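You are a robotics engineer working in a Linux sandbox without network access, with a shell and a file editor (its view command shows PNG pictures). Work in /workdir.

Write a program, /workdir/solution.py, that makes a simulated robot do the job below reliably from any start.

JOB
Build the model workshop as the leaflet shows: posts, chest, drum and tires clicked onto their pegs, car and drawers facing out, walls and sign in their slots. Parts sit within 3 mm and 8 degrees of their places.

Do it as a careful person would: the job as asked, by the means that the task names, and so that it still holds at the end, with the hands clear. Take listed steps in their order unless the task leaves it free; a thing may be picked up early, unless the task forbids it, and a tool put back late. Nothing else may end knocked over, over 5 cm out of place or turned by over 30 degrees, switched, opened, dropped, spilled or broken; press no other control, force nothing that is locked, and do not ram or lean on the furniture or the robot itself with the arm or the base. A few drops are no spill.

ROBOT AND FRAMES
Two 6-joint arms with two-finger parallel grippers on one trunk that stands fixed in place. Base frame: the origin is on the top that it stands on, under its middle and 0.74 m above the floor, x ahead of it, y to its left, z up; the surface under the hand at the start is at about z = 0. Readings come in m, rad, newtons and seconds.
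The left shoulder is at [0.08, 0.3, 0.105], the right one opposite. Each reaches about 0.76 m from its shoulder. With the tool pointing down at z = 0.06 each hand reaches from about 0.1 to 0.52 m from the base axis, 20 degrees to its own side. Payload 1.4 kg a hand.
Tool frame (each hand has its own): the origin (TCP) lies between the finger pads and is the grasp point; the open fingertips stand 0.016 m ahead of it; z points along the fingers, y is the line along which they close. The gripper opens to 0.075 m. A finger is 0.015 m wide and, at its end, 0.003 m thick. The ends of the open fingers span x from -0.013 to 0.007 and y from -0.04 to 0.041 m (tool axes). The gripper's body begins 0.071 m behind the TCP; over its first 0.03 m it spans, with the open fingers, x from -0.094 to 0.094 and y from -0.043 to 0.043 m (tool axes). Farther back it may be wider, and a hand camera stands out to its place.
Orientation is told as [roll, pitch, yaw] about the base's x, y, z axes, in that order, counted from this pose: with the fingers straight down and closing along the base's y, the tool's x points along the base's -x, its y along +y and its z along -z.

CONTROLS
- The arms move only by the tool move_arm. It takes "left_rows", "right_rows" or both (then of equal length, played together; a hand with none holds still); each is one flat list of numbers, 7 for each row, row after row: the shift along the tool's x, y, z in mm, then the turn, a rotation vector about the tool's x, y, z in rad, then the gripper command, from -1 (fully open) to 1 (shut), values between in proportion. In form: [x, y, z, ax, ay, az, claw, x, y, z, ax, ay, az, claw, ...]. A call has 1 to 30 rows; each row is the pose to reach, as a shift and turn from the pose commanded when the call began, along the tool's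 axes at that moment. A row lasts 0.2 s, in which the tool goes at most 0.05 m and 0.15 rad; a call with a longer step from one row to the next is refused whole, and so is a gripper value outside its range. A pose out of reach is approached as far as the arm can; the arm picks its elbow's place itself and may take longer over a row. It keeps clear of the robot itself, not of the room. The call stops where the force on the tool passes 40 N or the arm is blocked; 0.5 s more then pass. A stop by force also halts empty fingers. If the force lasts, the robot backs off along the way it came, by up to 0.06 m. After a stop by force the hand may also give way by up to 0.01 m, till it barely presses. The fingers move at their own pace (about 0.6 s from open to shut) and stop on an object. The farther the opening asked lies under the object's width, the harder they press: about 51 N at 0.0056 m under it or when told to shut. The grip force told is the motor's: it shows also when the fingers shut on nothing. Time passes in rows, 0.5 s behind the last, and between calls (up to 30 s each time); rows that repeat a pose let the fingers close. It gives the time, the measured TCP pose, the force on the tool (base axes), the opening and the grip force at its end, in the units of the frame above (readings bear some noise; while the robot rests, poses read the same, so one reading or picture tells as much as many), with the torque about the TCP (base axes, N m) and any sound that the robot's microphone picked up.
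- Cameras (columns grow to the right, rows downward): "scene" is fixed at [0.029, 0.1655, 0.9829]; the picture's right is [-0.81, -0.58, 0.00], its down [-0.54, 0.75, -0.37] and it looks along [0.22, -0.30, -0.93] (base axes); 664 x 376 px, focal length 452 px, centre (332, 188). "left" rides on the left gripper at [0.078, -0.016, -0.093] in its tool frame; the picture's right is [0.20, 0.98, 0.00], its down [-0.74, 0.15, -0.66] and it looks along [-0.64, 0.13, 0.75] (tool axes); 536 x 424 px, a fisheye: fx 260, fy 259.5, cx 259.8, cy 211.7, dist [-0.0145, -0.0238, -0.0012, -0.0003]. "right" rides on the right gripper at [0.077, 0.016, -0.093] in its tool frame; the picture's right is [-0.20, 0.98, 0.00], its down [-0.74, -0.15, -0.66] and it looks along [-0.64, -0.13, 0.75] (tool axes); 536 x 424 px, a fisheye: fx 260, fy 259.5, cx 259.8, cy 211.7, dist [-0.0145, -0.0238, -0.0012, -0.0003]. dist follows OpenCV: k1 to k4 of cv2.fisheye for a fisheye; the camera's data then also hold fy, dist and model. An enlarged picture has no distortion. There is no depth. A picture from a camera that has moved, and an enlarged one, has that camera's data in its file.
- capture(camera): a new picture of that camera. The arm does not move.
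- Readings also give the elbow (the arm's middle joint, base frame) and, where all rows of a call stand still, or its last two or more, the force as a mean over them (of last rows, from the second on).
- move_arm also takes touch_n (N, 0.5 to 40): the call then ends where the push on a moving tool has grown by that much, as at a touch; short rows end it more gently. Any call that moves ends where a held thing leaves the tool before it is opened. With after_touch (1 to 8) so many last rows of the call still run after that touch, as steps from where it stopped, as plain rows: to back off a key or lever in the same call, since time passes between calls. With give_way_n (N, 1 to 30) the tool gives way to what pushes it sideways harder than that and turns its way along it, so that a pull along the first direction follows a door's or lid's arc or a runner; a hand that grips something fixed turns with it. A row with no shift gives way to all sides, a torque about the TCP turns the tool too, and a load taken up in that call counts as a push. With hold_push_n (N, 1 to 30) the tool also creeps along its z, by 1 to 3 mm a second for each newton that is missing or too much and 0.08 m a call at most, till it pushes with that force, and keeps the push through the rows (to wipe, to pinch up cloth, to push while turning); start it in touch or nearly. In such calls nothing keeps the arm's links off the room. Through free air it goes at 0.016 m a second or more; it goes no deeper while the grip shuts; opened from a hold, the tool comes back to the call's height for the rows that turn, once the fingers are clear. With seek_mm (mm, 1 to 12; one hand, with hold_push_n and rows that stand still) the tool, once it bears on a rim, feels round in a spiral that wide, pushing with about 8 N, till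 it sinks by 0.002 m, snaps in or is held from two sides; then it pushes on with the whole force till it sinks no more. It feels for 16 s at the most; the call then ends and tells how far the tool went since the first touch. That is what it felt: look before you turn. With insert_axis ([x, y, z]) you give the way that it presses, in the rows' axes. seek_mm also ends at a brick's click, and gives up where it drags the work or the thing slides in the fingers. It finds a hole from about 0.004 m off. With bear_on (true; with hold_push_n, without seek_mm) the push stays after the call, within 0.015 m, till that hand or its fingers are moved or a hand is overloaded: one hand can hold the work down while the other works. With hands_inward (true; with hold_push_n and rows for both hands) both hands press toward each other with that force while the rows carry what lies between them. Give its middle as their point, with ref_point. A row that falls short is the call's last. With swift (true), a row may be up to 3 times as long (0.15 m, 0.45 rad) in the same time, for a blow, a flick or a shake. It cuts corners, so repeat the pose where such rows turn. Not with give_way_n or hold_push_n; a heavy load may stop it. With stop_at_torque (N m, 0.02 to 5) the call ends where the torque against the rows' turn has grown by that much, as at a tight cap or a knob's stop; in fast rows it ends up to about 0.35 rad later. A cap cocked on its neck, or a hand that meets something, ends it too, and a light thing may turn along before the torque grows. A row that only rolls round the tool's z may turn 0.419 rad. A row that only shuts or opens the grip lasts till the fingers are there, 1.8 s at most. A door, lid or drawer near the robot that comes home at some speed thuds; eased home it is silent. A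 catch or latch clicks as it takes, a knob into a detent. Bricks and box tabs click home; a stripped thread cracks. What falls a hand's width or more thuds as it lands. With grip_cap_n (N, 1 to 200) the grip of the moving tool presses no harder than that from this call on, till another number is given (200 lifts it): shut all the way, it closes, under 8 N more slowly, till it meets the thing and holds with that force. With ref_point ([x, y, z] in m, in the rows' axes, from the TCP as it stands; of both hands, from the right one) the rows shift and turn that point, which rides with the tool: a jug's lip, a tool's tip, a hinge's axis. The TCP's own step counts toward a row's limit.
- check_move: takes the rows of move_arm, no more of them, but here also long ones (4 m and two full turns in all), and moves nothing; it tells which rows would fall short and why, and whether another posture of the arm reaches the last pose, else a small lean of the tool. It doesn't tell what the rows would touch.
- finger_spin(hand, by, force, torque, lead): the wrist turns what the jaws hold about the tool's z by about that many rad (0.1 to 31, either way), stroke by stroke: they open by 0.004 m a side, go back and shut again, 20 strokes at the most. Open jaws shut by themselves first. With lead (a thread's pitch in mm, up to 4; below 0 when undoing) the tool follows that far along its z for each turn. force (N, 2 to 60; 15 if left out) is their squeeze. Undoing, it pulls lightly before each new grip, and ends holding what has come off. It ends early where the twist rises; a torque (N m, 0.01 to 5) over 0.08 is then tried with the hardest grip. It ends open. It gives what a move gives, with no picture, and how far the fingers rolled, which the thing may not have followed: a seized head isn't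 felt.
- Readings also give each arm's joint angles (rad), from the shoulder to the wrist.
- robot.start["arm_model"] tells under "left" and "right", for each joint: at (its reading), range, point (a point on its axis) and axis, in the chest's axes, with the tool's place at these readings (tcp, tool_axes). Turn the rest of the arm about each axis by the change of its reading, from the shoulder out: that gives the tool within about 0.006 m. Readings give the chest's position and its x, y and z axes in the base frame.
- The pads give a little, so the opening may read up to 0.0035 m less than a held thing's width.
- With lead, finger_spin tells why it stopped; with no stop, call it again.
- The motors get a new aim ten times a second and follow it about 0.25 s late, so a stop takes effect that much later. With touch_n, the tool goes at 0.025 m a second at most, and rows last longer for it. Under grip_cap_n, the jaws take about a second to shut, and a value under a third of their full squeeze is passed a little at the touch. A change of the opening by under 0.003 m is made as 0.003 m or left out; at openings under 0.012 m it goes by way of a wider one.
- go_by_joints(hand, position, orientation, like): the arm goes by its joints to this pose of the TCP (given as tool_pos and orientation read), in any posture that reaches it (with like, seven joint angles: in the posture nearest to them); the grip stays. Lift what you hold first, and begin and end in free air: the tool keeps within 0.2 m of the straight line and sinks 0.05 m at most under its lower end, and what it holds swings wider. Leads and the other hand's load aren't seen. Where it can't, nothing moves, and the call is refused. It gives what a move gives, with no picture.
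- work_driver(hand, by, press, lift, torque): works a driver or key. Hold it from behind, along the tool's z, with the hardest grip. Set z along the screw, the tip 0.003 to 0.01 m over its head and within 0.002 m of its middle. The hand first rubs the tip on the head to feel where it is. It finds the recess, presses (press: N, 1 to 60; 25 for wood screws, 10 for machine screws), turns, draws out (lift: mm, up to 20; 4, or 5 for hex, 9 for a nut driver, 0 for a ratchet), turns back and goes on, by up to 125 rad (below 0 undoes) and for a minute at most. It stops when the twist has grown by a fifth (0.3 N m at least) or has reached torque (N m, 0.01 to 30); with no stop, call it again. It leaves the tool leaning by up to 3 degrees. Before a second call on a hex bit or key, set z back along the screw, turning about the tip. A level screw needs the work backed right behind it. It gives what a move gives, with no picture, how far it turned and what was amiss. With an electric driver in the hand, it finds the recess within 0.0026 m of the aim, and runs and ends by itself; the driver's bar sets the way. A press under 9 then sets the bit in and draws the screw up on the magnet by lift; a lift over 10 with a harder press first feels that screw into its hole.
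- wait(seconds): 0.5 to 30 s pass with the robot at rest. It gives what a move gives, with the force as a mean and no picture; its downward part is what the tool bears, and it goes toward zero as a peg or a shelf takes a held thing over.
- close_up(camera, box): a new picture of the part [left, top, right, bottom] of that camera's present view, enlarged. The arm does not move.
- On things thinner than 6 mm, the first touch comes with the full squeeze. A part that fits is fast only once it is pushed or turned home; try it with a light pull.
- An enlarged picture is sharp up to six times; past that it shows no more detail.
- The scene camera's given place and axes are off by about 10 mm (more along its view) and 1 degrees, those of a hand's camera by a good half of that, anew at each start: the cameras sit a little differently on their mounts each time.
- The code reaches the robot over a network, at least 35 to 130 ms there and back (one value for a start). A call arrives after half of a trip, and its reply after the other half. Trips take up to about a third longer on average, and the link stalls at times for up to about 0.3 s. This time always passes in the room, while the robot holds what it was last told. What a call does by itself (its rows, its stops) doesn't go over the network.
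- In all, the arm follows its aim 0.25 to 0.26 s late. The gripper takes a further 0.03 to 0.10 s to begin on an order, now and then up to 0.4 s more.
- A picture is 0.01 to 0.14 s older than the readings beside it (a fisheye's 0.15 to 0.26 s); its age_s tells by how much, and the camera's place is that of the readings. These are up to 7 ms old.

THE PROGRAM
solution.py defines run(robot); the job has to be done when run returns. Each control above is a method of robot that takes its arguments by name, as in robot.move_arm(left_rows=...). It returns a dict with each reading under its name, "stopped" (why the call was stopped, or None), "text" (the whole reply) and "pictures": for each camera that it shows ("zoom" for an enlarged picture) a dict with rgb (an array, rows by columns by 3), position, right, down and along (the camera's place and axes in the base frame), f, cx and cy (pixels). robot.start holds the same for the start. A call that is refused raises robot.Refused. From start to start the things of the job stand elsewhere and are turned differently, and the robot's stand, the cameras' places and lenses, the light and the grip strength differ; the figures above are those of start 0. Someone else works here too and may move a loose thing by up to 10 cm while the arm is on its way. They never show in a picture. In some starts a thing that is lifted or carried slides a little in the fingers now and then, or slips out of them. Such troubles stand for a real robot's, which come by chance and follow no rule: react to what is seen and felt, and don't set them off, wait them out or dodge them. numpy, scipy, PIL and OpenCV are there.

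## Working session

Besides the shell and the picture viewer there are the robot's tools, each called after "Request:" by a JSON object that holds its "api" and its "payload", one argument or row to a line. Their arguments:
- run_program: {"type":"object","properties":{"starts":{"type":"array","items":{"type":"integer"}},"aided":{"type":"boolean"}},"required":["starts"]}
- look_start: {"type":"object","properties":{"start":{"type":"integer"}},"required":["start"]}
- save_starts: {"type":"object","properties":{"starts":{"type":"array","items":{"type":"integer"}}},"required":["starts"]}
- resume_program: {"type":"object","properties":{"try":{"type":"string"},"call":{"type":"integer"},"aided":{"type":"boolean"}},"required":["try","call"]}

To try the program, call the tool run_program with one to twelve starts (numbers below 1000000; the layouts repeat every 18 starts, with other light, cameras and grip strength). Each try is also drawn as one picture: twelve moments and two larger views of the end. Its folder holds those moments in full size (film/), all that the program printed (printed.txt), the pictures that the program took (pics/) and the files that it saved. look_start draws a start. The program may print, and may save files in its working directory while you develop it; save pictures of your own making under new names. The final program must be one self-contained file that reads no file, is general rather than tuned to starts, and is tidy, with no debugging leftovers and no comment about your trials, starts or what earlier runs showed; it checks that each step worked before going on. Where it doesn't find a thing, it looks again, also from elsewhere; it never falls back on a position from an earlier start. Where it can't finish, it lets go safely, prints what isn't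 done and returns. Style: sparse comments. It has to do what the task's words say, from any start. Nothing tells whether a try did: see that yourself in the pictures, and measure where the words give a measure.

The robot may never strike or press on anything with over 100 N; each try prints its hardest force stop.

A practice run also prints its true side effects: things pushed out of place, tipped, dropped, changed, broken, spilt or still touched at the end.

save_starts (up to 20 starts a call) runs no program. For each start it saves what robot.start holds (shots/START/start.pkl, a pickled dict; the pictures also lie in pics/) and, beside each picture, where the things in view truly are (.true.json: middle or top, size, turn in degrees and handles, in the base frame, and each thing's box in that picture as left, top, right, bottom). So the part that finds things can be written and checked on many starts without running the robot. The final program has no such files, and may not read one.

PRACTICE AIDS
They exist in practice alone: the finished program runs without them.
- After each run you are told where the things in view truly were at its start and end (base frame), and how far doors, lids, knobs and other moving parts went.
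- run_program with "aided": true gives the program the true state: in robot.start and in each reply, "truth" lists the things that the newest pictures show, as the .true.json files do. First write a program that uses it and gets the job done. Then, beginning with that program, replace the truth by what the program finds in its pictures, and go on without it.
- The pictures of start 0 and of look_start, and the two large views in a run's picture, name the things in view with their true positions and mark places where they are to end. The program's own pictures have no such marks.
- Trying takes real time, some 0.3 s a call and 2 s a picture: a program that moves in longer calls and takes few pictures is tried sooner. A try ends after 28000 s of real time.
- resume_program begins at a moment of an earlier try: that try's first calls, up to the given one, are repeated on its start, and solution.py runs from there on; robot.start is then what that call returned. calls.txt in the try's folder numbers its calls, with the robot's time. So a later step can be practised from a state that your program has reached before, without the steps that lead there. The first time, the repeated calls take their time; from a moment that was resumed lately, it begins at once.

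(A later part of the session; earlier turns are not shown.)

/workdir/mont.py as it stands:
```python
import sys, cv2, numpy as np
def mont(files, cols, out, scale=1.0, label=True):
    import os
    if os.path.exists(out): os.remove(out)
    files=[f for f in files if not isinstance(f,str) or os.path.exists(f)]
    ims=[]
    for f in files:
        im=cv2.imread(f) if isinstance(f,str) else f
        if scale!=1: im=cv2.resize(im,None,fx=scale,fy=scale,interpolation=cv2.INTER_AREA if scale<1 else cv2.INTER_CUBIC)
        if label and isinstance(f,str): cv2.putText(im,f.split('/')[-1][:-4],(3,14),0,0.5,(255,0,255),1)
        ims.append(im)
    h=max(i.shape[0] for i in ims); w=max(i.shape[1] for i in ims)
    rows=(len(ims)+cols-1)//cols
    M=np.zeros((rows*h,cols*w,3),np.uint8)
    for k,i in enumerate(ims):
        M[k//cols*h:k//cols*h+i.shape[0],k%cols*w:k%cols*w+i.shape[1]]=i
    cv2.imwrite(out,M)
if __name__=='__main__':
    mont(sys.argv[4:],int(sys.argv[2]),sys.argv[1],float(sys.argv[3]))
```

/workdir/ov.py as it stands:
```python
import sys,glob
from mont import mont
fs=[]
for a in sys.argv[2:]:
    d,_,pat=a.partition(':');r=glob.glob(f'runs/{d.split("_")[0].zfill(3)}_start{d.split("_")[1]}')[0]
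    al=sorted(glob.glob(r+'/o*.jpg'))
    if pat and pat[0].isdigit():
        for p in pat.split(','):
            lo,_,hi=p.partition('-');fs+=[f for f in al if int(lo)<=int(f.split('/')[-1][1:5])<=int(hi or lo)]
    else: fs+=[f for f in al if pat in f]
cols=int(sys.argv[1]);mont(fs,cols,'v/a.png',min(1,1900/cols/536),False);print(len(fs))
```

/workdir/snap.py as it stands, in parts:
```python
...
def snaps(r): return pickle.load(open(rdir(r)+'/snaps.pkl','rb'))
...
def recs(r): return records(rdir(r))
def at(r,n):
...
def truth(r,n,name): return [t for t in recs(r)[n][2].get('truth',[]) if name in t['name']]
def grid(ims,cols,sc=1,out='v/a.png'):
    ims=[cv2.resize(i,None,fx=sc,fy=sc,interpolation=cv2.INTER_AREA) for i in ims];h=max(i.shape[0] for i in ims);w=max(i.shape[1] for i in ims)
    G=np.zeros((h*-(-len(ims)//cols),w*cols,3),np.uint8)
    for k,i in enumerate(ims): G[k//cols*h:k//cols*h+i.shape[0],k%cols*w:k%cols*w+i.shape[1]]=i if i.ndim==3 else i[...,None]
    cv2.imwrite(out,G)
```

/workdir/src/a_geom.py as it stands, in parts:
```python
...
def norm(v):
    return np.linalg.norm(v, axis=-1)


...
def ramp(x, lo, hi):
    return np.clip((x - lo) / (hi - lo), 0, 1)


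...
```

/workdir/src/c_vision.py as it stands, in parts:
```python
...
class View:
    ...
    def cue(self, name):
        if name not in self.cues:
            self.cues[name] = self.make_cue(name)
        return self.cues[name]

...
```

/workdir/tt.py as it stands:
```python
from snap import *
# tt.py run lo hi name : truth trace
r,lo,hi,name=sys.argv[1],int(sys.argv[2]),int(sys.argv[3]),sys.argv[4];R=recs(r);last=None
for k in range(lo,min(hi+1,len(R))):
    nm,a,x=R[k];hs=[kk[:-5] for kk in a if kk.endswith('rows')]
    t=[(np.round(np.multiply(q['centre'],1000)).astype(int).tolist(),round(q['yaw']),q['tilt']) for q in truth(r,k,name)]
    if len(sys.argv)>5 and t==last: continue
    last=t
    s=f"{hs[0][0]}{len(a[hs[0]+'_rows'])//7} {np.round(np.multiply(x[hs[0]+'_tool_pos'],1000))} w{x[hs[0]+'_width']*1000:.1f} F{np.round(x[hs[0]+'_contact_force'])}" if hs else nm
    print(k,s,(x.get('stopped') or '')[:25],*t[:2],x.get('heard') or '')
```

```bash
cd /workdir && cat src/g_cell.py; cat t65.py; cat snap.py | head -70
```

```text
# ---------------------------------------------------------------- the table and what is on it

PARK = np.array([-0.5, -0.5, 1.85, 1.35, 1.57, 0])
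STANDS = [Block(46, 46, (0, 55)), Block((-300, 32), 32, (0, 1200))]
STANDS += [Block((10, 118), (y - 55, y + 55), (0, 135)) for y in (-300, 300)]
STANDS += [Block((18, 102), (y - 106, y + 106), (0, 14)) for y in (-300, 300)]
WALL_TOP, DECK_FLOOR, RACK_TOP, SLOT_FLOOR = 0.0965, 0.0087, 0.0165, 0.007
RACKED = (LONG_WALL, SIDE_WALL, SIDE_WALL, SIGN)
RACK_SLOTS = [shift(0, -0.045 * k, RACK_TOP if k < 3 else SLOT_FLOOR) for k in range(4)]
PEGS = np.array([(-81, 2), (5, 2), (82, 0), (52, -44), (52, 48), (72, 48)]) * MM
FINGER_SHAPE = Shape([Solid(FINGER[FINGER[:, 2] >= -8 * MM] / MM), Solid(FINGER[FINGER[:, 2] <= -8 * MM] / MM)])
BODY_SHAPE = Shape([box((-96, 8), 64, (-90, -58))])


def hand_shapes(T, width, grow):
    out = shift(0, width / 2, 0)
    return [(FINGER_SHAPE, T @ out, grow), (FINGER_SHAPE, T @ MIRROR @ out, grow), (BODY_SHAPE, T, grow)]


def hand_screens(view, grow=1.5 * MM):
    """The parts of its own hand that hide things from the view."""
    return hand_shapes(view.T @ inv(view.arm.mount), view.width, grow)


def furniture(W):
    """The rack, the leaflet stands and the other kit's mat, which stand together; W is the long wall's place."""
    leaflet, backs = W @ shift(0.146, 0, 0) @ turn(EY * 29 * DEG), W @ shift(0.152, 0, 0) @ turn(EY * 8 * DEG)
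    return [Block(71, (-158, 23), (0, 16), W), Block((0, 200), (-620, -188), (0, 310), leaflet),
            Block((0, 200), (-172, 700), (0, 275), backs), Block((0, 200), (-1100, -630), (0, 275), backs),
            Block((-170, 150), (72, 700), (0, 42), W)]


class Thing:
    """A part. It lies on the table, or rides on its parent: the slab or an arm. Astray, it has to be looked for."""

    def __init__(self, kind, T=None, astray=True):
        self.kind, self.local, self.astray = kind, T, astray
        self.parent = self.seat = None
        self.shunned, self.share = np.zeros(kind.costs.shape), 1
        self.mishaps, self.suspect = 0, False

    @property
    def T(self):
        return self.local if self.parent is None else self.parent.T @ self.local

    def put(self, T, parent=None):
        self.parent, self.local = parent, T if parent is None else inv(parent.T) @ T

    @property
    def middle(self):
        return apply(self.T, self.kind.shape.centre)

    def shun(self, index, cost):
        """Makes a grasp that failed less welcome."""
        self.shunned[index[0], np.arange(index[1] - 2, index[1] + 3) % len(LEANS)] += cost

    def blocks(self, T=None):
        T = self.T if T is None else T
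        return [Block(*b.extents, T, self) for b in self.kind.blocks]


class Cell:
    def __init__(self, robot):
        self.robot, self.rng = robot, np.random.default_rng(1)
        self.arms = [Arm(self, hand) for hand in HANDS]
        self.calibration = Calibration(self.arms)
        self.things, self.slab, self.rack = [], None, None
        self.clicked = self.watching = False
        self.fixed = [Block(1000, 1000, (0, 85), owner="unknown"), Block((470, 1000), 1000, (0, 280), owner="unknown")]

    def hear(self, reply):
        for arm in self.arms:
            arm.read(reply)
        self.clicked |= any(sound in str(reply.get("heard")) for sound in ("snap", "click"))
        for arm in self.arms:
            if arm.held and arm.width < 1.5 * MM:
                thing, arm.held = arm.held, None
                thing.put(self.grounded(thing.kind, thing.T))
                self.lose(thing, "slipped out of the hand")

    def lose(self, thing, how="is not where it was"):
        thing.astray, thing.seat, thing.suspect = True, None, False
        raise Trouble(f"the {thing.kind.name} {how}")

    def distrust(self, place):
        """After an unforeseen touch, the slab and the loose parts around the place have to be looked at again."""
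        for thing in self.things:
            if thing.parent is None and thing.kind not in PLATES and not thing.astray:
                thing.astray = norm(thing.middle - place) < 0.08 + thing.kind.shape.radius

    def other(self, arm):
        return self.arms[arm is self.arms[0]]

    def scenery(self, *without):
        things = [t for t in self.things if t not in without and t.local is not None]
        return STANDS + self.fixed + [b for t in things for b in t.blocks()]

    def blocks(self, arm):
        strays = [Block(1000, 1000, (0, 32), owner="unknown")] * any(t.astray for t in self.things)
        return self.scenery(arm.held) + self.other(arm).blocks() + strays

    def level(self, P, kind=None):
        """The height of what bears a thing at these places."""
        z = np.zeros(np.shape(P)[:-1])
        floors = [(self.rack, (-145, 135), (-650, 37), TABLE), (self.slab.T, 120, 80, SLAB_TOP),
                  (self.rack, 71, (-158, 23), RACK_TOP)]
        floors += [(self.rack @ slot, 71, 11, SLOT_FLOOR) for slot in RACK_SLOTS if kind in PLATES]
        decks = [t for t in self.things if t.kind is DECK and not t.astray and t.parent not in self.arms]
        floors += [(t.T, 25, 58, t.T[2, 3] + DECK_FLOOR) for t in decks if kind is not DECK]
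        for T, x, y, top in floors:
            z = np.where(Block(x, y, 500, T).gap(P) < 0, top, z)
        return z

    def grounded(self, kind, T):
        middle = apply(T, kind.shape.centre)
        return kind.resting(kind.levelled(T), middle, self.level(middle, kind))

    def even(self, P, size, kind):
        return np.ptp(self.level(np.asarray(P)[..., None, :] + ring(size, 0, n=8), kind), axis=-1) == 0

    def free_spots(self, thing, blocks, count=12):
        """Resting poses at well-spread free places on the table and the slab."""
        kind, size = thing.kind, min(thing.kind.shape.radius, 0.05)
        if kind in WALLS:
            slots = [self.rack @ slot @ flip for slot in RACK_SLOTS[:3] for flip in LONG_WALL.turns]
            return np.array([T for T in slots if all(b.gap(T[:3, 3] + 0.04 * EZ) > 0.015 for b in blocks)])
        P = np.array(list(itertools.product(np.arange(0.16, 0.48, 0.01), np.arange(-0.42, 0.25, 0.01), [0])))
        P[:, 2] = self.level(P, kind)
        on_slab = apply(inv(self.slab.T), P)[:, :2]
        roomy = (np.abs(on_slab) < np.array([0.104, 0.066]) - size).all(1) & (P[:, 2] == SLAB_TOP)
        roomy &= (cdist(on_slab, PEGS).min(1) > size + 4 * MM) & (size < 0.03)
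        P = P[np.where(P[:, 2] > TABLE, roomy, self.even(P, size + 4 * MM, kind))]
        room = np.min([np.where(b.hi[2] > P[:, 2] + 3 * MM, b.gap(P + 0.01 * EZ), 1) for b in blocks], 0) - size
        P, merit = P[room > 0.012], np.minimum(room[room > 0.012], 0.07)
        ups = (thing.T @ kind.turns)[:, 2, :3]
        rests = [R for R in kind.rests if R is UPRIGHT or (ups @ R[2]).max() > 0.9 or thing.T[2, 2] < -0.5]
        poses = [np.zeros((0, 4, 4))]
        for _ in range(min(count, len(P))):
            p = P[merit.argmax()]
            merit = np.minimum(merit, 0.5 * norm(P - p))
            for R in rests if p[2] < SLAB_TOP else [UPRIGHT]:
                T = kind.resting(about(2, np.arange(0, 360, 15) * DEG) @ R, p, p[2])
                higher = [b for b in blocks if b.hi[2] > p[2] + 3 * MM]
                poses.append(T[least_gap(apply_all(T, kind.skin), np.zeros(len(kind.skin)), higher, -1) > 0.012])
        return np.concatenate(poses)

    def park(self, arm):
        if np.abs(arm.q - PARK - arm.offsets).max() > 0.1:
            arm.travel(PARK + arm.offsets)
from snap import *
def why(job,th):
    kind=th.kind;bl=job.scenery(th);P=th.T@kind.turns
    for arm in job.arms:
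        T=(P[:,None,None]@kind.grasps);tilt=np.arccos(np.clip(-T[...,2,2],-1,1));roll=np.abs(np.arcsin(T[...,2,1]))
        ok=np.isfinite(kind.costs)&(tilt<1.2)&(roll<0.6);idx=np.argwhere(ok);T=T[ok];rise=rise_of(kind,th.T)
        Q=[arm.inverse(lifted(T,h)) for h in (0,rise)];room=np.min([arm.room(q) for q in Q],0);k=room>0
        if not k.any(): print(arm.hand,'no reach',room.max());continue
        w=kind.widths[0]+2*CLEAR;g=np.array([np.min([arm.gaps(q[k],w,blocks=[b]) for q in Q],0) for b in bl])
        for j in np.argsort(-g.min(0))[:3]:
            b=bl[g[:,j].argmin()];print(arm.hand,idx[k][j],'tilt',round(tilt[ok][k][j]/DEG),'roll',round(roll[ok][k][j]/DEG),'room',room[k][j].round(2),'gap',(g[:,j].min()*1000).round(1),b.owner.kind.name if b.owner else b.extents)
if __name__=='__main__':
  for r,n,name in (('19_28',489,'drum'),('19_31',220,'post'),('19_31',369,'drum')):
    n=min(k for k in snaps(r) if k>n);job,v=at(r,n);th=[t for t in job.loose() if t.kind.name==name][0];print(r,name,th.middle);why(job,th)
from rep import *
import dev
dev.LOG=dev.SHOW=lambda *a:None
KINDS={k.name:k for k in (SLAB,POST,DRUM,TIRES,CHEST,DECK,CAR,LONG_WALL,SIDE_WALL,SIGN)}
def rdir(r): return f'/workdir/runs/{int(r.split("_")[0]):03d}_start{r.split("_")[1]}'
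@functools.cache
def snaps(r): return pickle.load(open(rdir(r)+'/snaps.pkl','rb'))
@functools.cache
def recs(r): return records(rdir(r))
def at(r,n):
    "job and view at picture n"
    d=rdir(r);s=snaps(r)[n]
    job=Job(type('R',(),dict(start=withpics(d,0,recs(r)[0][2]),Refused=ZeroDivisionError)))
    for a,x in zip(job.arms,s['arms']): a.__dict__.update(x)
    job.rack=s['rack']
    if job.rack is not None: job.fixed=furniture(job.rack)
    if s['slab'] is not None: job.slab=Thing(SLAB,s['slab'],False)
    for name,local,parent,astray,seat in s['things']:
        t=job.slab if name=='slab' else Thing(KINDS[name],local,astray);t.seat=None if seat is None else next(x for k,x in STEPS if np.allclose(x,seat,atol=2e-3))
        if parent: t.parent=job.slab if parent=='slab' else job.arms[HANDS.index(parent)]
        if parent in HANDS: t.parent.held=t
        job.things.append(t)
    p=list(withpics(d,n,recs(r)[n][2])['pictures'].values())[0];v=View(p,s['T']);v.arm=job.arms[HANDS.index(s['hand'])];v.q=s['q'];v.width=v.arm.width
    return job,v
def truth(r,n,name): return [t for t in recs(r)[n][2].get('truth',[]) if name in t['name']]
def grid(ims,cols,sc=1,out='v/a.png'):
    ims=[cv2.resize(i,None,fx=sc,fy=sc,interpolation=cv2.INTER_AREA) for i in ims];h=max(i.shape[0] for i in ims);w=max(i.shape[1] for i in ims)
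    G=np.zeros((h*-(-len(ims)//cols),w*cols,3),np.uint8)
    for k,i in enumerate(ims): G[k//cols*h:k//cols*h+i.shape[0],k%cols*w:k%cols*w+i.shape[1]]=i if i.ndim==3 else i[...,None]
    cv2.imwrite(out,G)
```

```bash
cd /workdir && ./py tt.py 28_76 684 770 "sign" | head -30; ./py ov.py 3 28_76:696,717,723,744,764,687
```

```text
684 close_up  ([403, 183, 21], -3, 0) 
685 r18 [ 222. -386.  210.] w75.0 F[ 2. -0.  2.]  ([403, 183, 21], -3, 0) 
686 l13 [396. 181.  70.] w34.7 F[-3.  2. -1.]  ([403, 183, 21], -3, 0) 
687 close_up  ([403, 183, 21], -3, 0) 
688 capture  ([403, 183, 21], -3, 0) 
689 l3 [404. 182.  65.] w19.7 F[ 4. -2.  1.]  ([403, 183, 21], -3, 0) 
690 l5 [403. 183.  37.] w13.8 F[-1. -0.  1.]  ([403, 183, 21], -3, 0) 
691 l2 [403. 182.  34.] w13.8 F[-1.  1. -0.]  ([403, 183, 21], -3, 0) 
692 l5 [404. 182.  33.] w4.1 F[ 1. -0.  3.]  ([403, 183, 21], -3, 0) 
693 l6 [405. 182.  70.] w4.1 F[ 1. -1. -1.]  ([404, 182, 57], -3, 0) 
694 l21 [400. 166. 148.] w0.0 F[ 2. -1. -0.] stopped in row 5 (left ha ([414, 182, 21], -3, 1) 
695 l12 [424. 207. 141.] w75.0 F[-3. -1. -2.]  ([414, 182, 21], -3, 0) 
696 close_up  ([414, 182, 21], -3, 0) 
697 l20 [357. 141. 197.] w75.0 F[ 3. -2.  1.]  ([414, 182, 21], -3, 0) 
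698 capture  ([414, 182, 21], -3, 0) 
699 l7 [353. 221. 182.] w75.0 F[ 0. -1.  0.]  ([414, 182, 21], -3, 0) 
700 capture  ([414, 182, 21], -3, 0) 
701 l8 [319. 371. 173.] w75.0 F[ 0. -1.  1.]  ([414, 182, 21], -3, 0) 
702 capture  ([414, 182, 21], -3, 0) 
703 l12 [195. 136. 173.] w75.0 F[-0. -0. -1.]  ([414, 182, 21], -3, 0) 
704 capture  ([414, 182, 21], -3, 0) 
705 l26 [216. 386. 212.] w75.0 F[-0. -0. -2.]  ([414, 182, 21], -3, 0) 
706 l4 [221. 386. 213.] w75.0 F[ 0.  0. -1.]  ([414, 182, 21], -3, 0) 
707 r13 [230. -69. 184.] w75.0 F[ 0. -1.  0.]  ([414, 182, 21], -3, 0) 
708 capture  ([414, 182, 21], -3, 0) 
709 r9 [410. -75. 180.] w75.0 F[-1.  0.  0.]  ([414, 182, 21], -3, 0) 
710 capture  ([414, 182, 21], -3, 0) 
711 r13 [ 403. -323.  206.] w75.0 F[ 2. -1.  2.]  ([414, 182, 21], -3, 0) 
712 capture  ([414, 182, 21], -3, 0) 
713 r17 [ 204. -308.  189.] w75.0 F[-1. -1. -2.]  ([414, 182, 21], -3, 0) 
6
```

View /workdir/v/a.png

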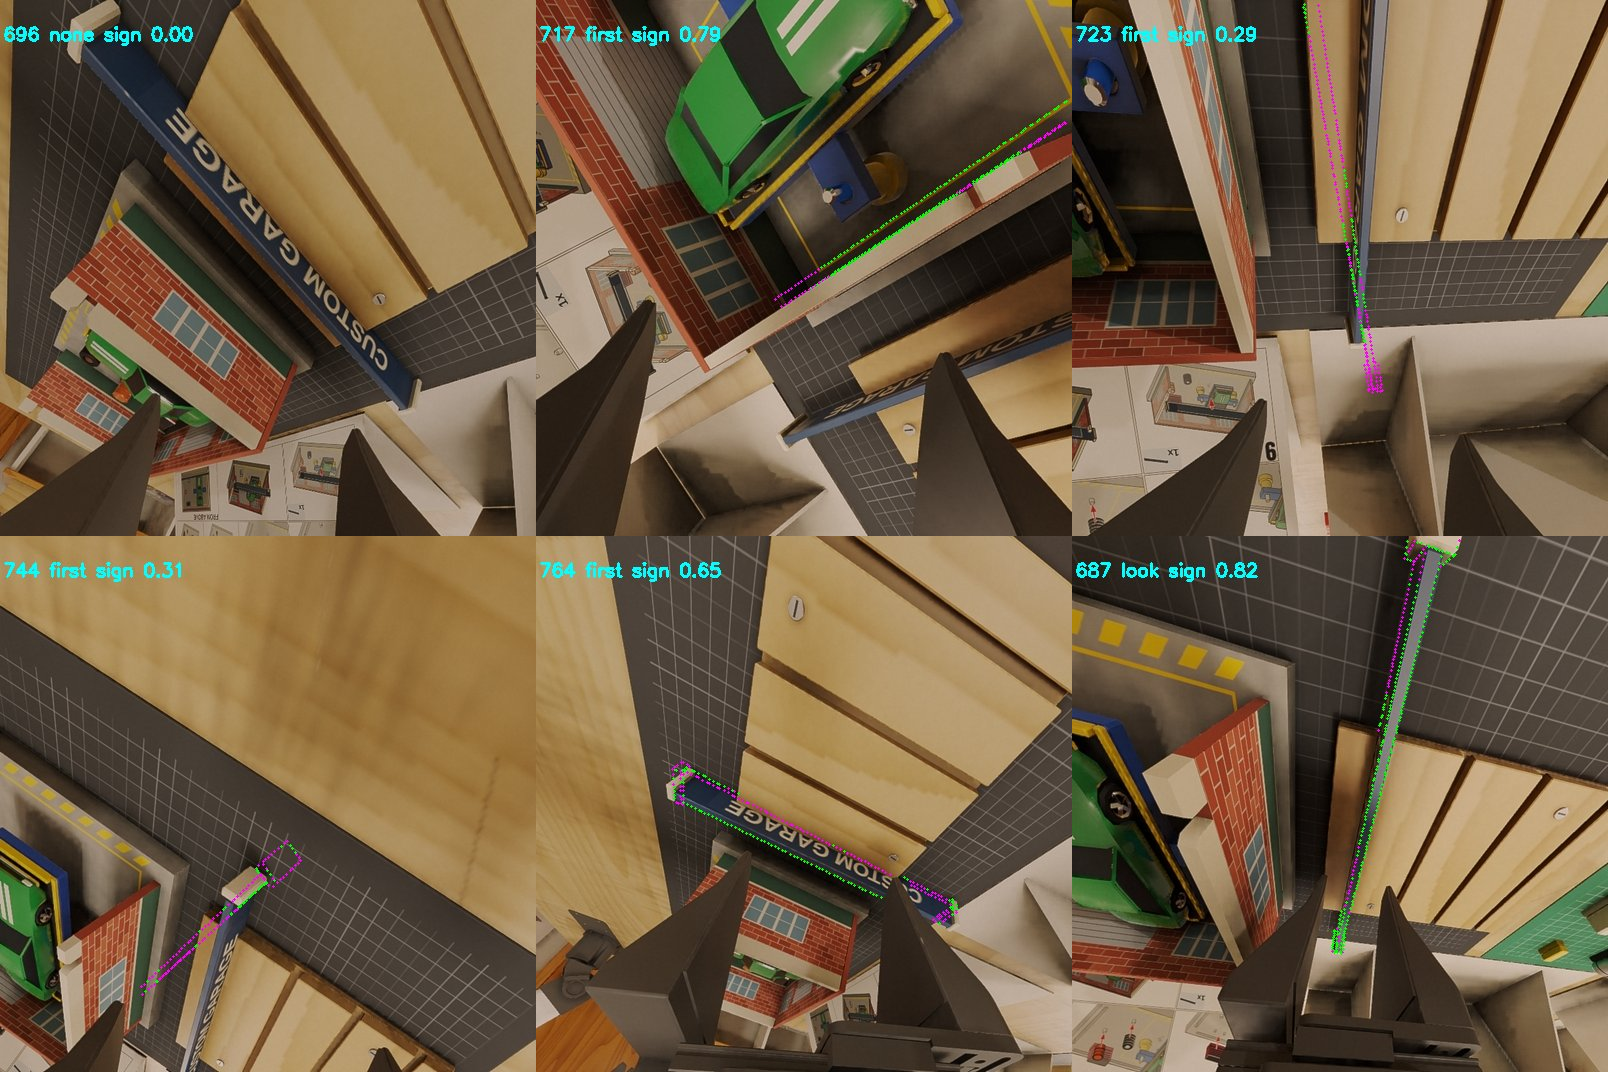

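```bash
cd /workdir && sed -n 1,135p src/c_vision.py
```

```text
# ---------------------------------------------------------------- pictures

# Middle hue and half width (degrees), the saturations between which the colour sets in, and their slope away from wood.
HUES = {"yellow": (47, 13, 0.47, 0.62, 0.017), "orange": (21, 10, 0.45, 0.65, -0.02), "red": (357, 14, 0.15, 0.5, 0),
        "blue": (220, 22, 0.15, 0.45, 0), "green": (128, 35, 0.15, 0.45, 0), "brick": (8, 12, 0.2, 0.38, 0)}


def disc(size):
    return cv2.getStructuringElement(cv2.MORPH_ELLIPSE, (size, size))


class View:
    """A picture with its lens and the pose of its camera."""

    def __init__(self, picture, T):
        self.rgb = picture["rgb"].astype(np.float32) / 255
        self.f = np.array([picture["f"], picture.get("fy", picture["f"])])
        self.c = np.array([picture["cx"], picture["cy"]])
        self.dist = picture["dist"] if picture.get("model") == "fisheye" else None
        self.size = np.array(self.rgb.shape[1::-1])
        self.T = T
        self.cues = {}

    @property
    def eye(self):
        return self.T[:3, 3]

    def shrunk(self, by):
        small = copy.copy(self)
        small.size = np.int32(self.size / by)
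        small.rgb, small.cues = cv2.resize(self.rgb, small.size, interpolation=cv2.INTER_AREA), {}
        small.f, small.c = np.array([self.f, self.c]) * small.size / self.size
        return small

    def bend(self, a):
        k, b = self.dist, a * a
        return a * (1 + b * (k[0] + b * (k[1] + b * (k[2] + b * k[3]))))

    def project(self, P):
        d = (np.asarray(P) - self.eye) @ self.T[:3, :3]
        if self.dist is None:
            return self.c + self.f * d[..., :2] / np.maximum(d[..., 2:], 1e-4)
        r = np.maximum(norm(d[..., :2]), 1e-9)
        a = np.minimum(np.arctan2(r, d[..., 2]), 1.5)
        return self.c + self.f * d[..., :2] * (self.bend(a) / r)[..., None]

    def rays(self, uv):
        m = (np.asarray(uv, float) - self.c) / self.f
        if self.dist is not None:
            r, grid = np.maximum(norm(m), 1e-9), np.linspace(0, 1.5, 400)
            m = m * (np.tan(np.interp(r, self.bend(grid), grid)) / r)[..., None]
        return unit(np.concatenate([m, np.ones_like(m[..., :1])], -1)) @ self.T[:3, :3].T

    def scale(self, shape, T):
        """Pixels to the metre at the near side of a shape."""
        eye = apply(inv(T), self.eye)
        return self.f[0] / max(norm(eye - np.clip(eye, shape.lo, shape.hi)), 0.08)

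    def on_level(self, uv, z):
        D = self.rays(uv)
        return self.eye + D * ((z - self.eye[2]) / np.minimum(D[..., 2], -1e-3))[..., None]

    def shows(self, uv, margin=3):
        ok = ((uv > margin) & (uv < self.size - margin)).all(-1)
        return ok if self.dist is None else ok & (norm(uv - self.c) < 0.97 * self.f[0] - margin)

    def cue(self, name):
        if name not in self.cues:
            self.cues[name] = self.make_cue(name)
        return self.cues[name]

    def make_cue(self, name):
        if name == "smooth":
            return cv2.GaussianBlur(self.rgb, (0, 0), 0.7)
        if name == "hsv":
            return cv2.cvtColor(self.cue("smooth"), cv2.COLOR_RGB2HSV)
        if name == "any":
            return np.sqrt(self.cue("smooth") + 0.02)
        r, g, b = cv2.split(self.cue("smooth"))
        if name in ("light", "dark"):
            light = np.sqrt((r + g + b) / 3 + 0.02)
            return 2 * light if name == "light" else -2 * light
        if name == "sooty":
            return cv2.morphologyEx(self.cue("dark"), cv2.MORPH_CLOSE, disc(int(self.f[0] / 200) * 2 + 3))
        if name == "paint":
            return 2 * (np.minimum(r, g) - b) / (np.maximum(r, g) + 0.1)
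        hue, sat, val = cv2.split(self.cue("hsv"))
        if name == "rubber":
            small = cv2.resize(val, np.int32(self.size * 180 / self.f), interpolation=cv2.INTER_AREA)
            core = cv2.morphologyEx(cv2.medianBlur(small, 3), cv2.MORPH_OPEN, disc(7))
            around = cv2.morphologyEx(core, cv2.MORPH_CLOSE, disc(25))
            core = cv2.morphologyEx(core, cv2.MORPH_CLOSE, disc(7))
            return cv2.resize(np.float32(ramp(core / (around + 0.01), 0.93, 0.7)), self.size)
        middle, half, lo, hi, slope = HUES[name]
        off = wrap(hue - middle, 360)
        rich = ramp(sat + slope * off, lo, hi) * ramp(val, 0.06, 0.14)
        return np.float32(ramp(np.abs(off), half + 5, half - 2) * rich)

    def read(self, name, uv):
        uv = np.asarray(uv, np.float32) - 0.5
        if uv.ndim == 2:
            return self.read(name, uv[:, None] + 0.5)[:, 0]
        return cv2.remap(self.cue(name), uv, None, cv2.INTER_LINEAR, borderMode=cv2.BORDER_REPLICATE)


class Shape:
    """Convex pieces and flat marks."""

    def __init__(self, solids, marks=(), creases=0.3):
        self.solids, self.marks, self.creases = list(solids), list(marks), creases
        self.points = np.vstack([s.points for s in self.solids])
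        self.lo, self.hi = self.points.min(0), self.points.max(0)
        self.centre = (self.lo + self.hi) / 2
        self.radius = norm(self.points - self.centre).max()

    def entry(self, T, eye, D, grow=0.0, colour=None):
        eye, D = apply(inv(T), eye), D @ T[:3, :3]
        t = np.full(len(D), np.inf)
        for s in self.solids:
            if colour is None or s.colour == colour:
                to = s.centre - eye
                near = np.flatnonzero(norm(np.cross(D, to)) < (s.radius + 2 * abs(grow)) * norm(D))
                if len(near):
                    t[near] = np.minimum(t[near], s.entry(eye, D[near], grow))
        return t

    def edges(self, eye):
        """The edges that face the eye, as ends, outward ways, cues, weights and whether they are rims."""
        A, B, O, cue, weight, rim = [], [], [], [], [], []
        for s in self.solids:
            if s.colour is None:
                continue
            front = (s.n @ eye + s.d > 0)[s.sides]
```

```bash
cd /workdir && cat > t91.py <<'E'
from snap import *
ims=[]
for n in (696,698,700,702,704,764):
    job,v=at('28_76',n)
    ims+=[np.uint8(v.rgb[...,::-1]*255),np.uint8(v.cue('blue')*255)]
grid(ims,4,0.75)
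E
./py t91.py
```

```text
(no output)
```

View /workdir/v/a.png

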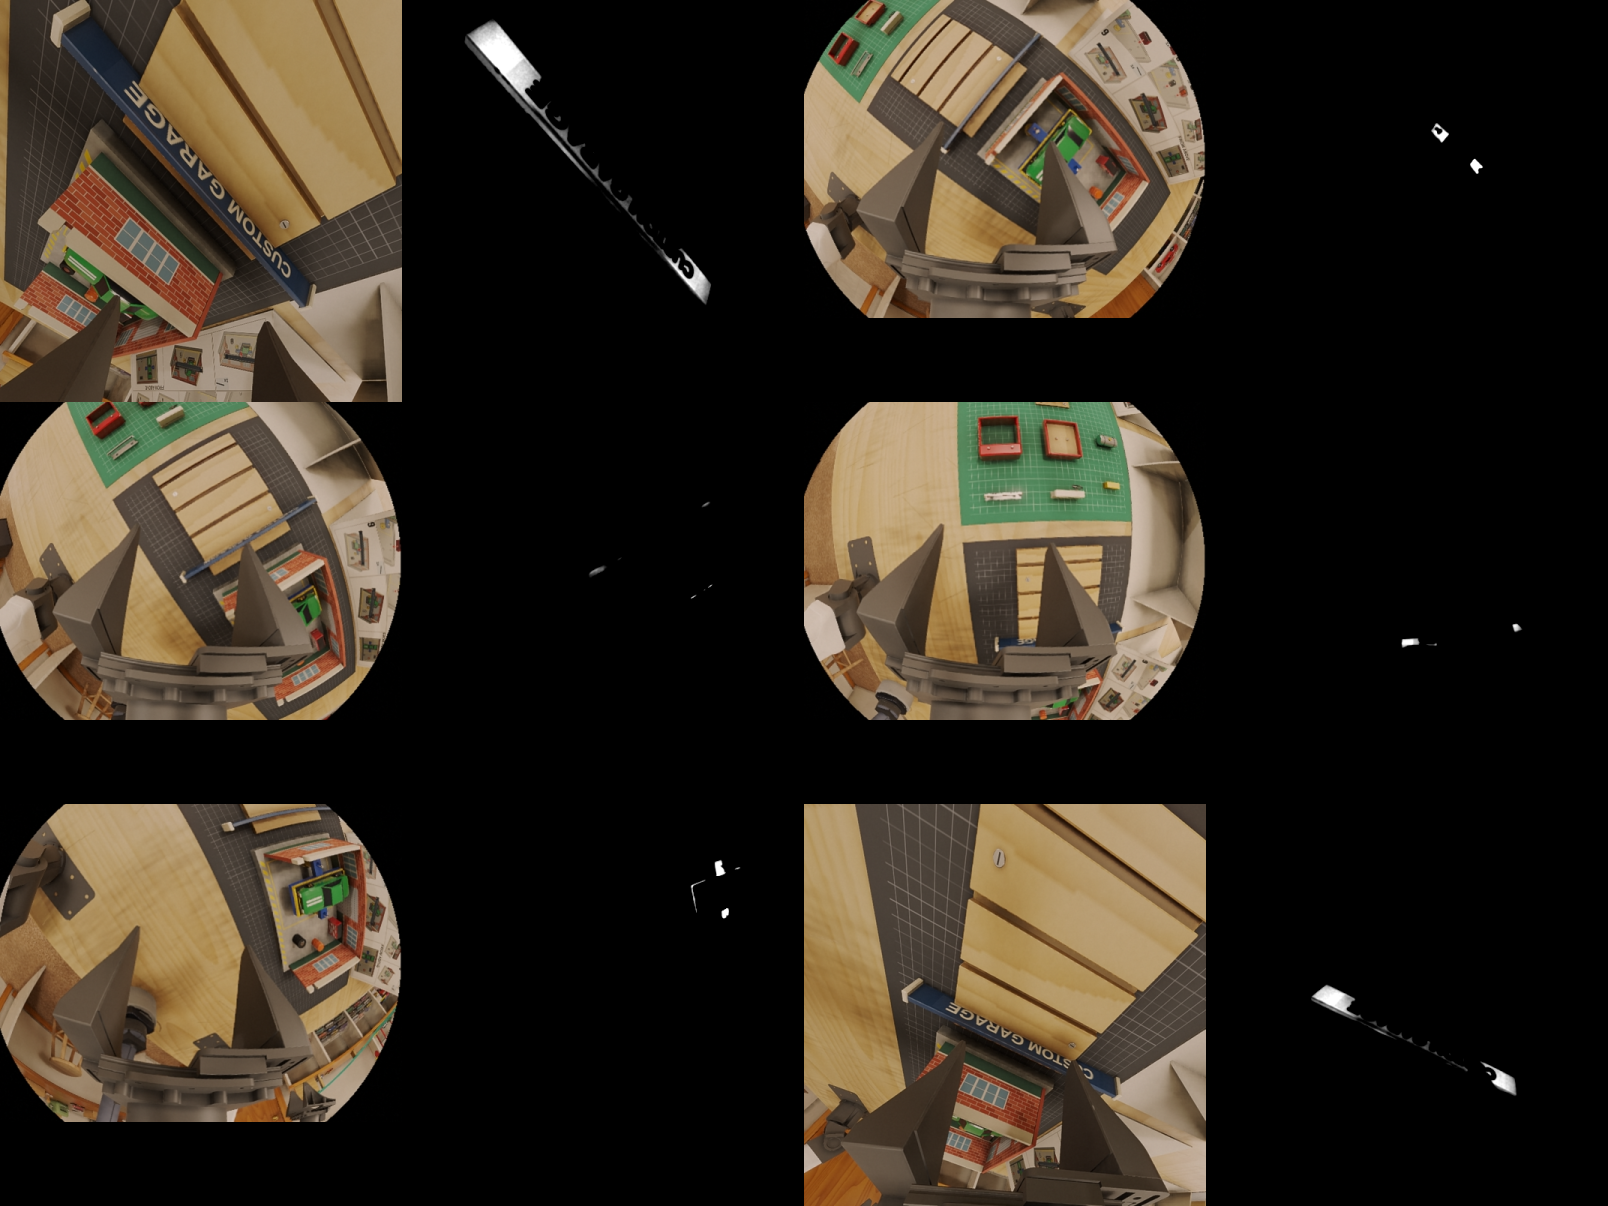

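```bash
cd /workdir && cat t78.py; grep -l "spots sign" runs/0[12]*/printed.txt | while read f; do echo $f $(grep -c "spots sign" $f); done; cat lg.sh
```

```text
from snap import *
r=sys.argv[1];lo,hi=int(sys.argv[2]),int(sys.argv[3]);kind=SIDE_WALL if len(sys.argv)>4 else LONG_WALL
ns=[n for n in snaps(r) if lo<=n<=hi and recs(r)[n][0]=='capture'];V=[at(r,n)[1] for n in ns];job=at(r,ns[-1])[0]
t=time.time();dev.LOG=print;L=job.leads([t for t in job.things if t.astray][0],V,[]);print(ns,time.time()-t)
for T in (L[0][1] if L else []): print(apply(T,kind.shape.centre),round(heading(T[:,0])/DEG),round(np.arcsin(T[2,1])/DEG),round(np.arcsin(T[2,0])/DEG))
print([(t['centre'],t['yaw'],t['tilt']) for t in truth(r,ns[0],'long brick' if kind is LONG_WALL else 'notched')])
ims=[]
for v in V:
    im=overlay(v,[]);im[v.cue('brick')>0.5]=(255,0,255)
    if L:
        for u in v.project(apply(L[0][1][0],BRICKS[kind])): cv2.circle(im,(int(u[0]),int(u[1])),1,(0,255,0),-1)
    ims.append(im)
grid(ims[:6],3,0.7)
#!/bin/bash
# lg.sh 16_6 lo hi [pattern]
d=$(ls -d runs/$(printf %03d ${1%_*})_start${1#*_}); awk -v a=$2 -v b=$3 '{n=substr($1,2)+0} n>=a&&n<=b' $d/log.txt | grep -E "${4:-.}" | sed -E 's/^\[([0-9]+) [0-9]+s\]/\1/; s/  +/ /g; s/\[ /[/g; s/share //' | cut -c1-170
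```

```bash
cd /workdir && grep -l "spots sign" runs/0[12]*/log.txt | while read f; do echo $f $(grep -c "spots sign" $f) $(grep "spots sign" $f | sed -E 's/^\[([0-9]+).*/\1/' | tr '\n' ' ') $(ls $(dirname $f)/snaps.pkl >/dev/null 2>&1 && echo snaps); done; cat ov.py | head -30; grep -n "def overlay" -A14 *.py | head -30
```

```text
runs/016_start9/log.txt 4 70 89 107 124 snaps
runs/018_start11/log.txt 5 81 115 139 160 830 snaps
runs/018_start12/log.txt 1 65 snaps
runs/018_start13/log.txt 3 68 782 799 snaps
runs/018_start16/log.txt 3 76 680 697 snaps
runs/018_start17/log.txt 1 75 snaps
runs/018_start22/log.txt 1 66 snaps
runs/018_start23/log.txt 4 74 789 806 830 snaps
runs/018_start9/log.txt 1 67 snaps
runs/019_start31/log.txt 1 67 snaps
runs/020_start48/log.txt 1 66 snaps
runs/020_start49/log.txt 1 65 snaps
runs/021_start63/log.txt 1 67 snaps
runs/021_start66/log.txt 1 67 snaps
runs/021_start67/log.txt 1 67 snaps
runs/027_start63/log.txt 1 68 snaps
runs/027_start65/log.txt 10 1168 1186 1216 1253 1319 1339 1356 1376 1409 1434 snaps
runs/027_start66/log.txt 1 67 snaps
runs/027_start67/log.txt 1 68 snaps
runs/028_start76/log.txt 4 698 714 741 761 snaps
runs/028_start81/log.txt 1 71 snaps
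import sys,glob
from mont import mont
fs=[]
for a in sys.argv[2:]:
    d,_,pat=a.partition(':');r=glob.glob(f'runs/{d.split("_")[0].zfill(3)}_start{d.split("_")[1]}')[0]
    al=sorted(glob.glob(r+'/o*.jpg'))
    if pat and pat[0].isdigit():
        for p in pat.split(','):
            lo,_,hi=p.partition('-');fs+=[f for f in al if int(lo)<=int(f.split('/')[-1][1:5])<=int(hi or lo)]
    else: fs+=[f for f in al if pat in f]
cols=int(sys.argv[1]);mont(fs,cols,'v/a.png',min(1,1900/cols/536),False);print(len(fs))
dev.py:13:def overlay(v,f,txt=None,sc=1):
dev.py-14-    im=(np.clip(v.rgb,0,1)[:,:,::-1]*255).astype(np.uint8).copy()
dev.py-15-    if sc!=1: im=cv2.resize(im,None,fx=sc,fy=sc,interpolation=cv2.INTER_CUBIC)
dev.py-16-    for ff in (f if isinstance(f,list) else [f]):
dev.py-17-      for c in ff.contours:
dev.py-18-        if c.view is v:
dev.py-19-            for u,b in zip(v.project(apply(ff.T,c.local)),c.backed):
dev.py-20-                cv2.circle(im,(int(u[0]*sc),int(u[1]*sc)),1,(0,255,0) if b>0.5 else (255,0,255),-1)
dev.py-21-    if txt: cv2.putText(im,txt,(3,20),0,0.7,(255,255,0),2)
dev.py-22-    return im
dev.py-23-def dd(d): return np.r_[d[:3]*1000,d[3:]/DEG].round(2)
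dev.py-24-FINGERBOX=Shape([Solid([(x,s*y,z) for x,y,z in [(8,37,17),(-14,37,17),(8,42,17),(-14,42,17),(8,37,-75),(8,62,-75),(-95,37,-75),(-95,62,-75)]]) for s in(-1,1)]+[box((-95,10),65,(-160,-68))])
dev.py-25-def toolpose(st,h):
dev.py-26-    r=st[h+'_orientation'];return pose(rot(EZ*r[2])@rot(EY*r[1])@rot(EX*r[0])@np.diag([-1.,1,-1]),st[h+'_tool_pos'])
--
solution.py:2686:def overlay(v,f=(),txt=None,sc=1):
solution.py-2687-    im=(np.clip(v.rgb,0,1)[:,:,::-1]*255).astype(np.uint8).copy()
solution.py-2688-    if sc!=1: im=cv2.resize(im,None,fx=sc,fy=sc,interpolation=cv2.INTER_CUBIC)
solution.py-2689-    for ff in (f if isinstance(f,(list,tuple)) else [f]):
solution.py-2690-      for c in ff.contours:
solution.py-2691-        if c.view is v and hasattr(c,'backed'):
solution.py-2692-            for u,b in zip(v.project(apply(ff.T,c.local)),c.backed):
solution.py-2693-                cv2.circle(im,(int(u[0]*sc),int(u[1]*sc)),1,(0,255,0) if b>0.5 else (255,0,255),-1)
solution.py-2694-    if txt: cv2.putText(im,txt,(3,40),0,0.6,(255,255,0),2)
solution.py-2695-    return im
solution.py-2696-def SHOW(v,f,name,*a):
solution.py-2697-    r=REC[0];LOG(name,f'share {f.share:.2f} n {f.count:.0f}',*a)
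solution.py-2698-    if r._f: cv2.imwrite(f'o{r.n:04d}_{name}.jpg',overlay(v,f,f'{r.n} {name} {f.share:.2f}'),[1,85])
solution.py-2699-CASES=[]
solution.py-2700-_refit=Finder.refit
```

```bash
cd /workdir && cat > t91.py <<'E'
from snap import *
def navy(v):
    r,g,b=cv2.split(v.cue('smooth'))
    x=(b-r)/(b+r+0.1)
    grey=(g>0.08)&(g<0.4)&(v.cue('hsv')[...,1]<0.4)
    base=np.median(x[grey])
    return np.float32(ramp(x-base,0.04,0.16)),base
ims=[]
for r,n in (('28_76',696),('28_76',698),('28_76',700),('28_81',None),('27_63',None),('27_66',None),('27_67',None),('20_48',None),('20_49',None),('19_31',None)):
    if n is None:
        ns=[k for k in snaps(r) if k<70 and recs(r)[k][0]=='capture']
        c=np.array(truth(r,ns[-1],'sign')[0]['centre']) if truth(r,ns[-1],'sign') else None
        c=[np.array(truth(r,k,'sign')[0]['centre']) for k in ns if truth(r,k,'sign')][0]
        n=min(ns[-7:],key=lambda k:norm(snaps(r)[k]['T'][:2,3]-c[:2]))
        print(r,c)
    job,v=at(r,n);c,base=navy(v);print(r,n,base)
    ims+=[np.uint8(v.rgb[...,::-1]*255)[:424],np.uint8(c*255)[:424]]
    recs.cache_clear();snaps.cache_clear()
grid(ims,4,0.75)
E
./py t91.py
```

```text
28_76 696 -0.11806902
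28_76 698 -0.1429649
28_76 700 -0.14482072
28_81 [0.334 0.369 0.016]
28_81 41 -0.048494507
27_63 [0.334 0.369 0.016]
27_63 39 -0.07134862
27_66 [0.47  0.121 0.016]
27_66 37 -0.093358815
27_67 [0.235 0.097 0.016]
27_67 41 -0.08035212
20_48 [0.47  0.121 0.016]
20_48 38 -0.10186371
20_49 [0.235 0.097 0.016]
20_49 42 -0.03204339
19_31 [0.235 0.097 0.016]
19_31 44 -0.07938104
```

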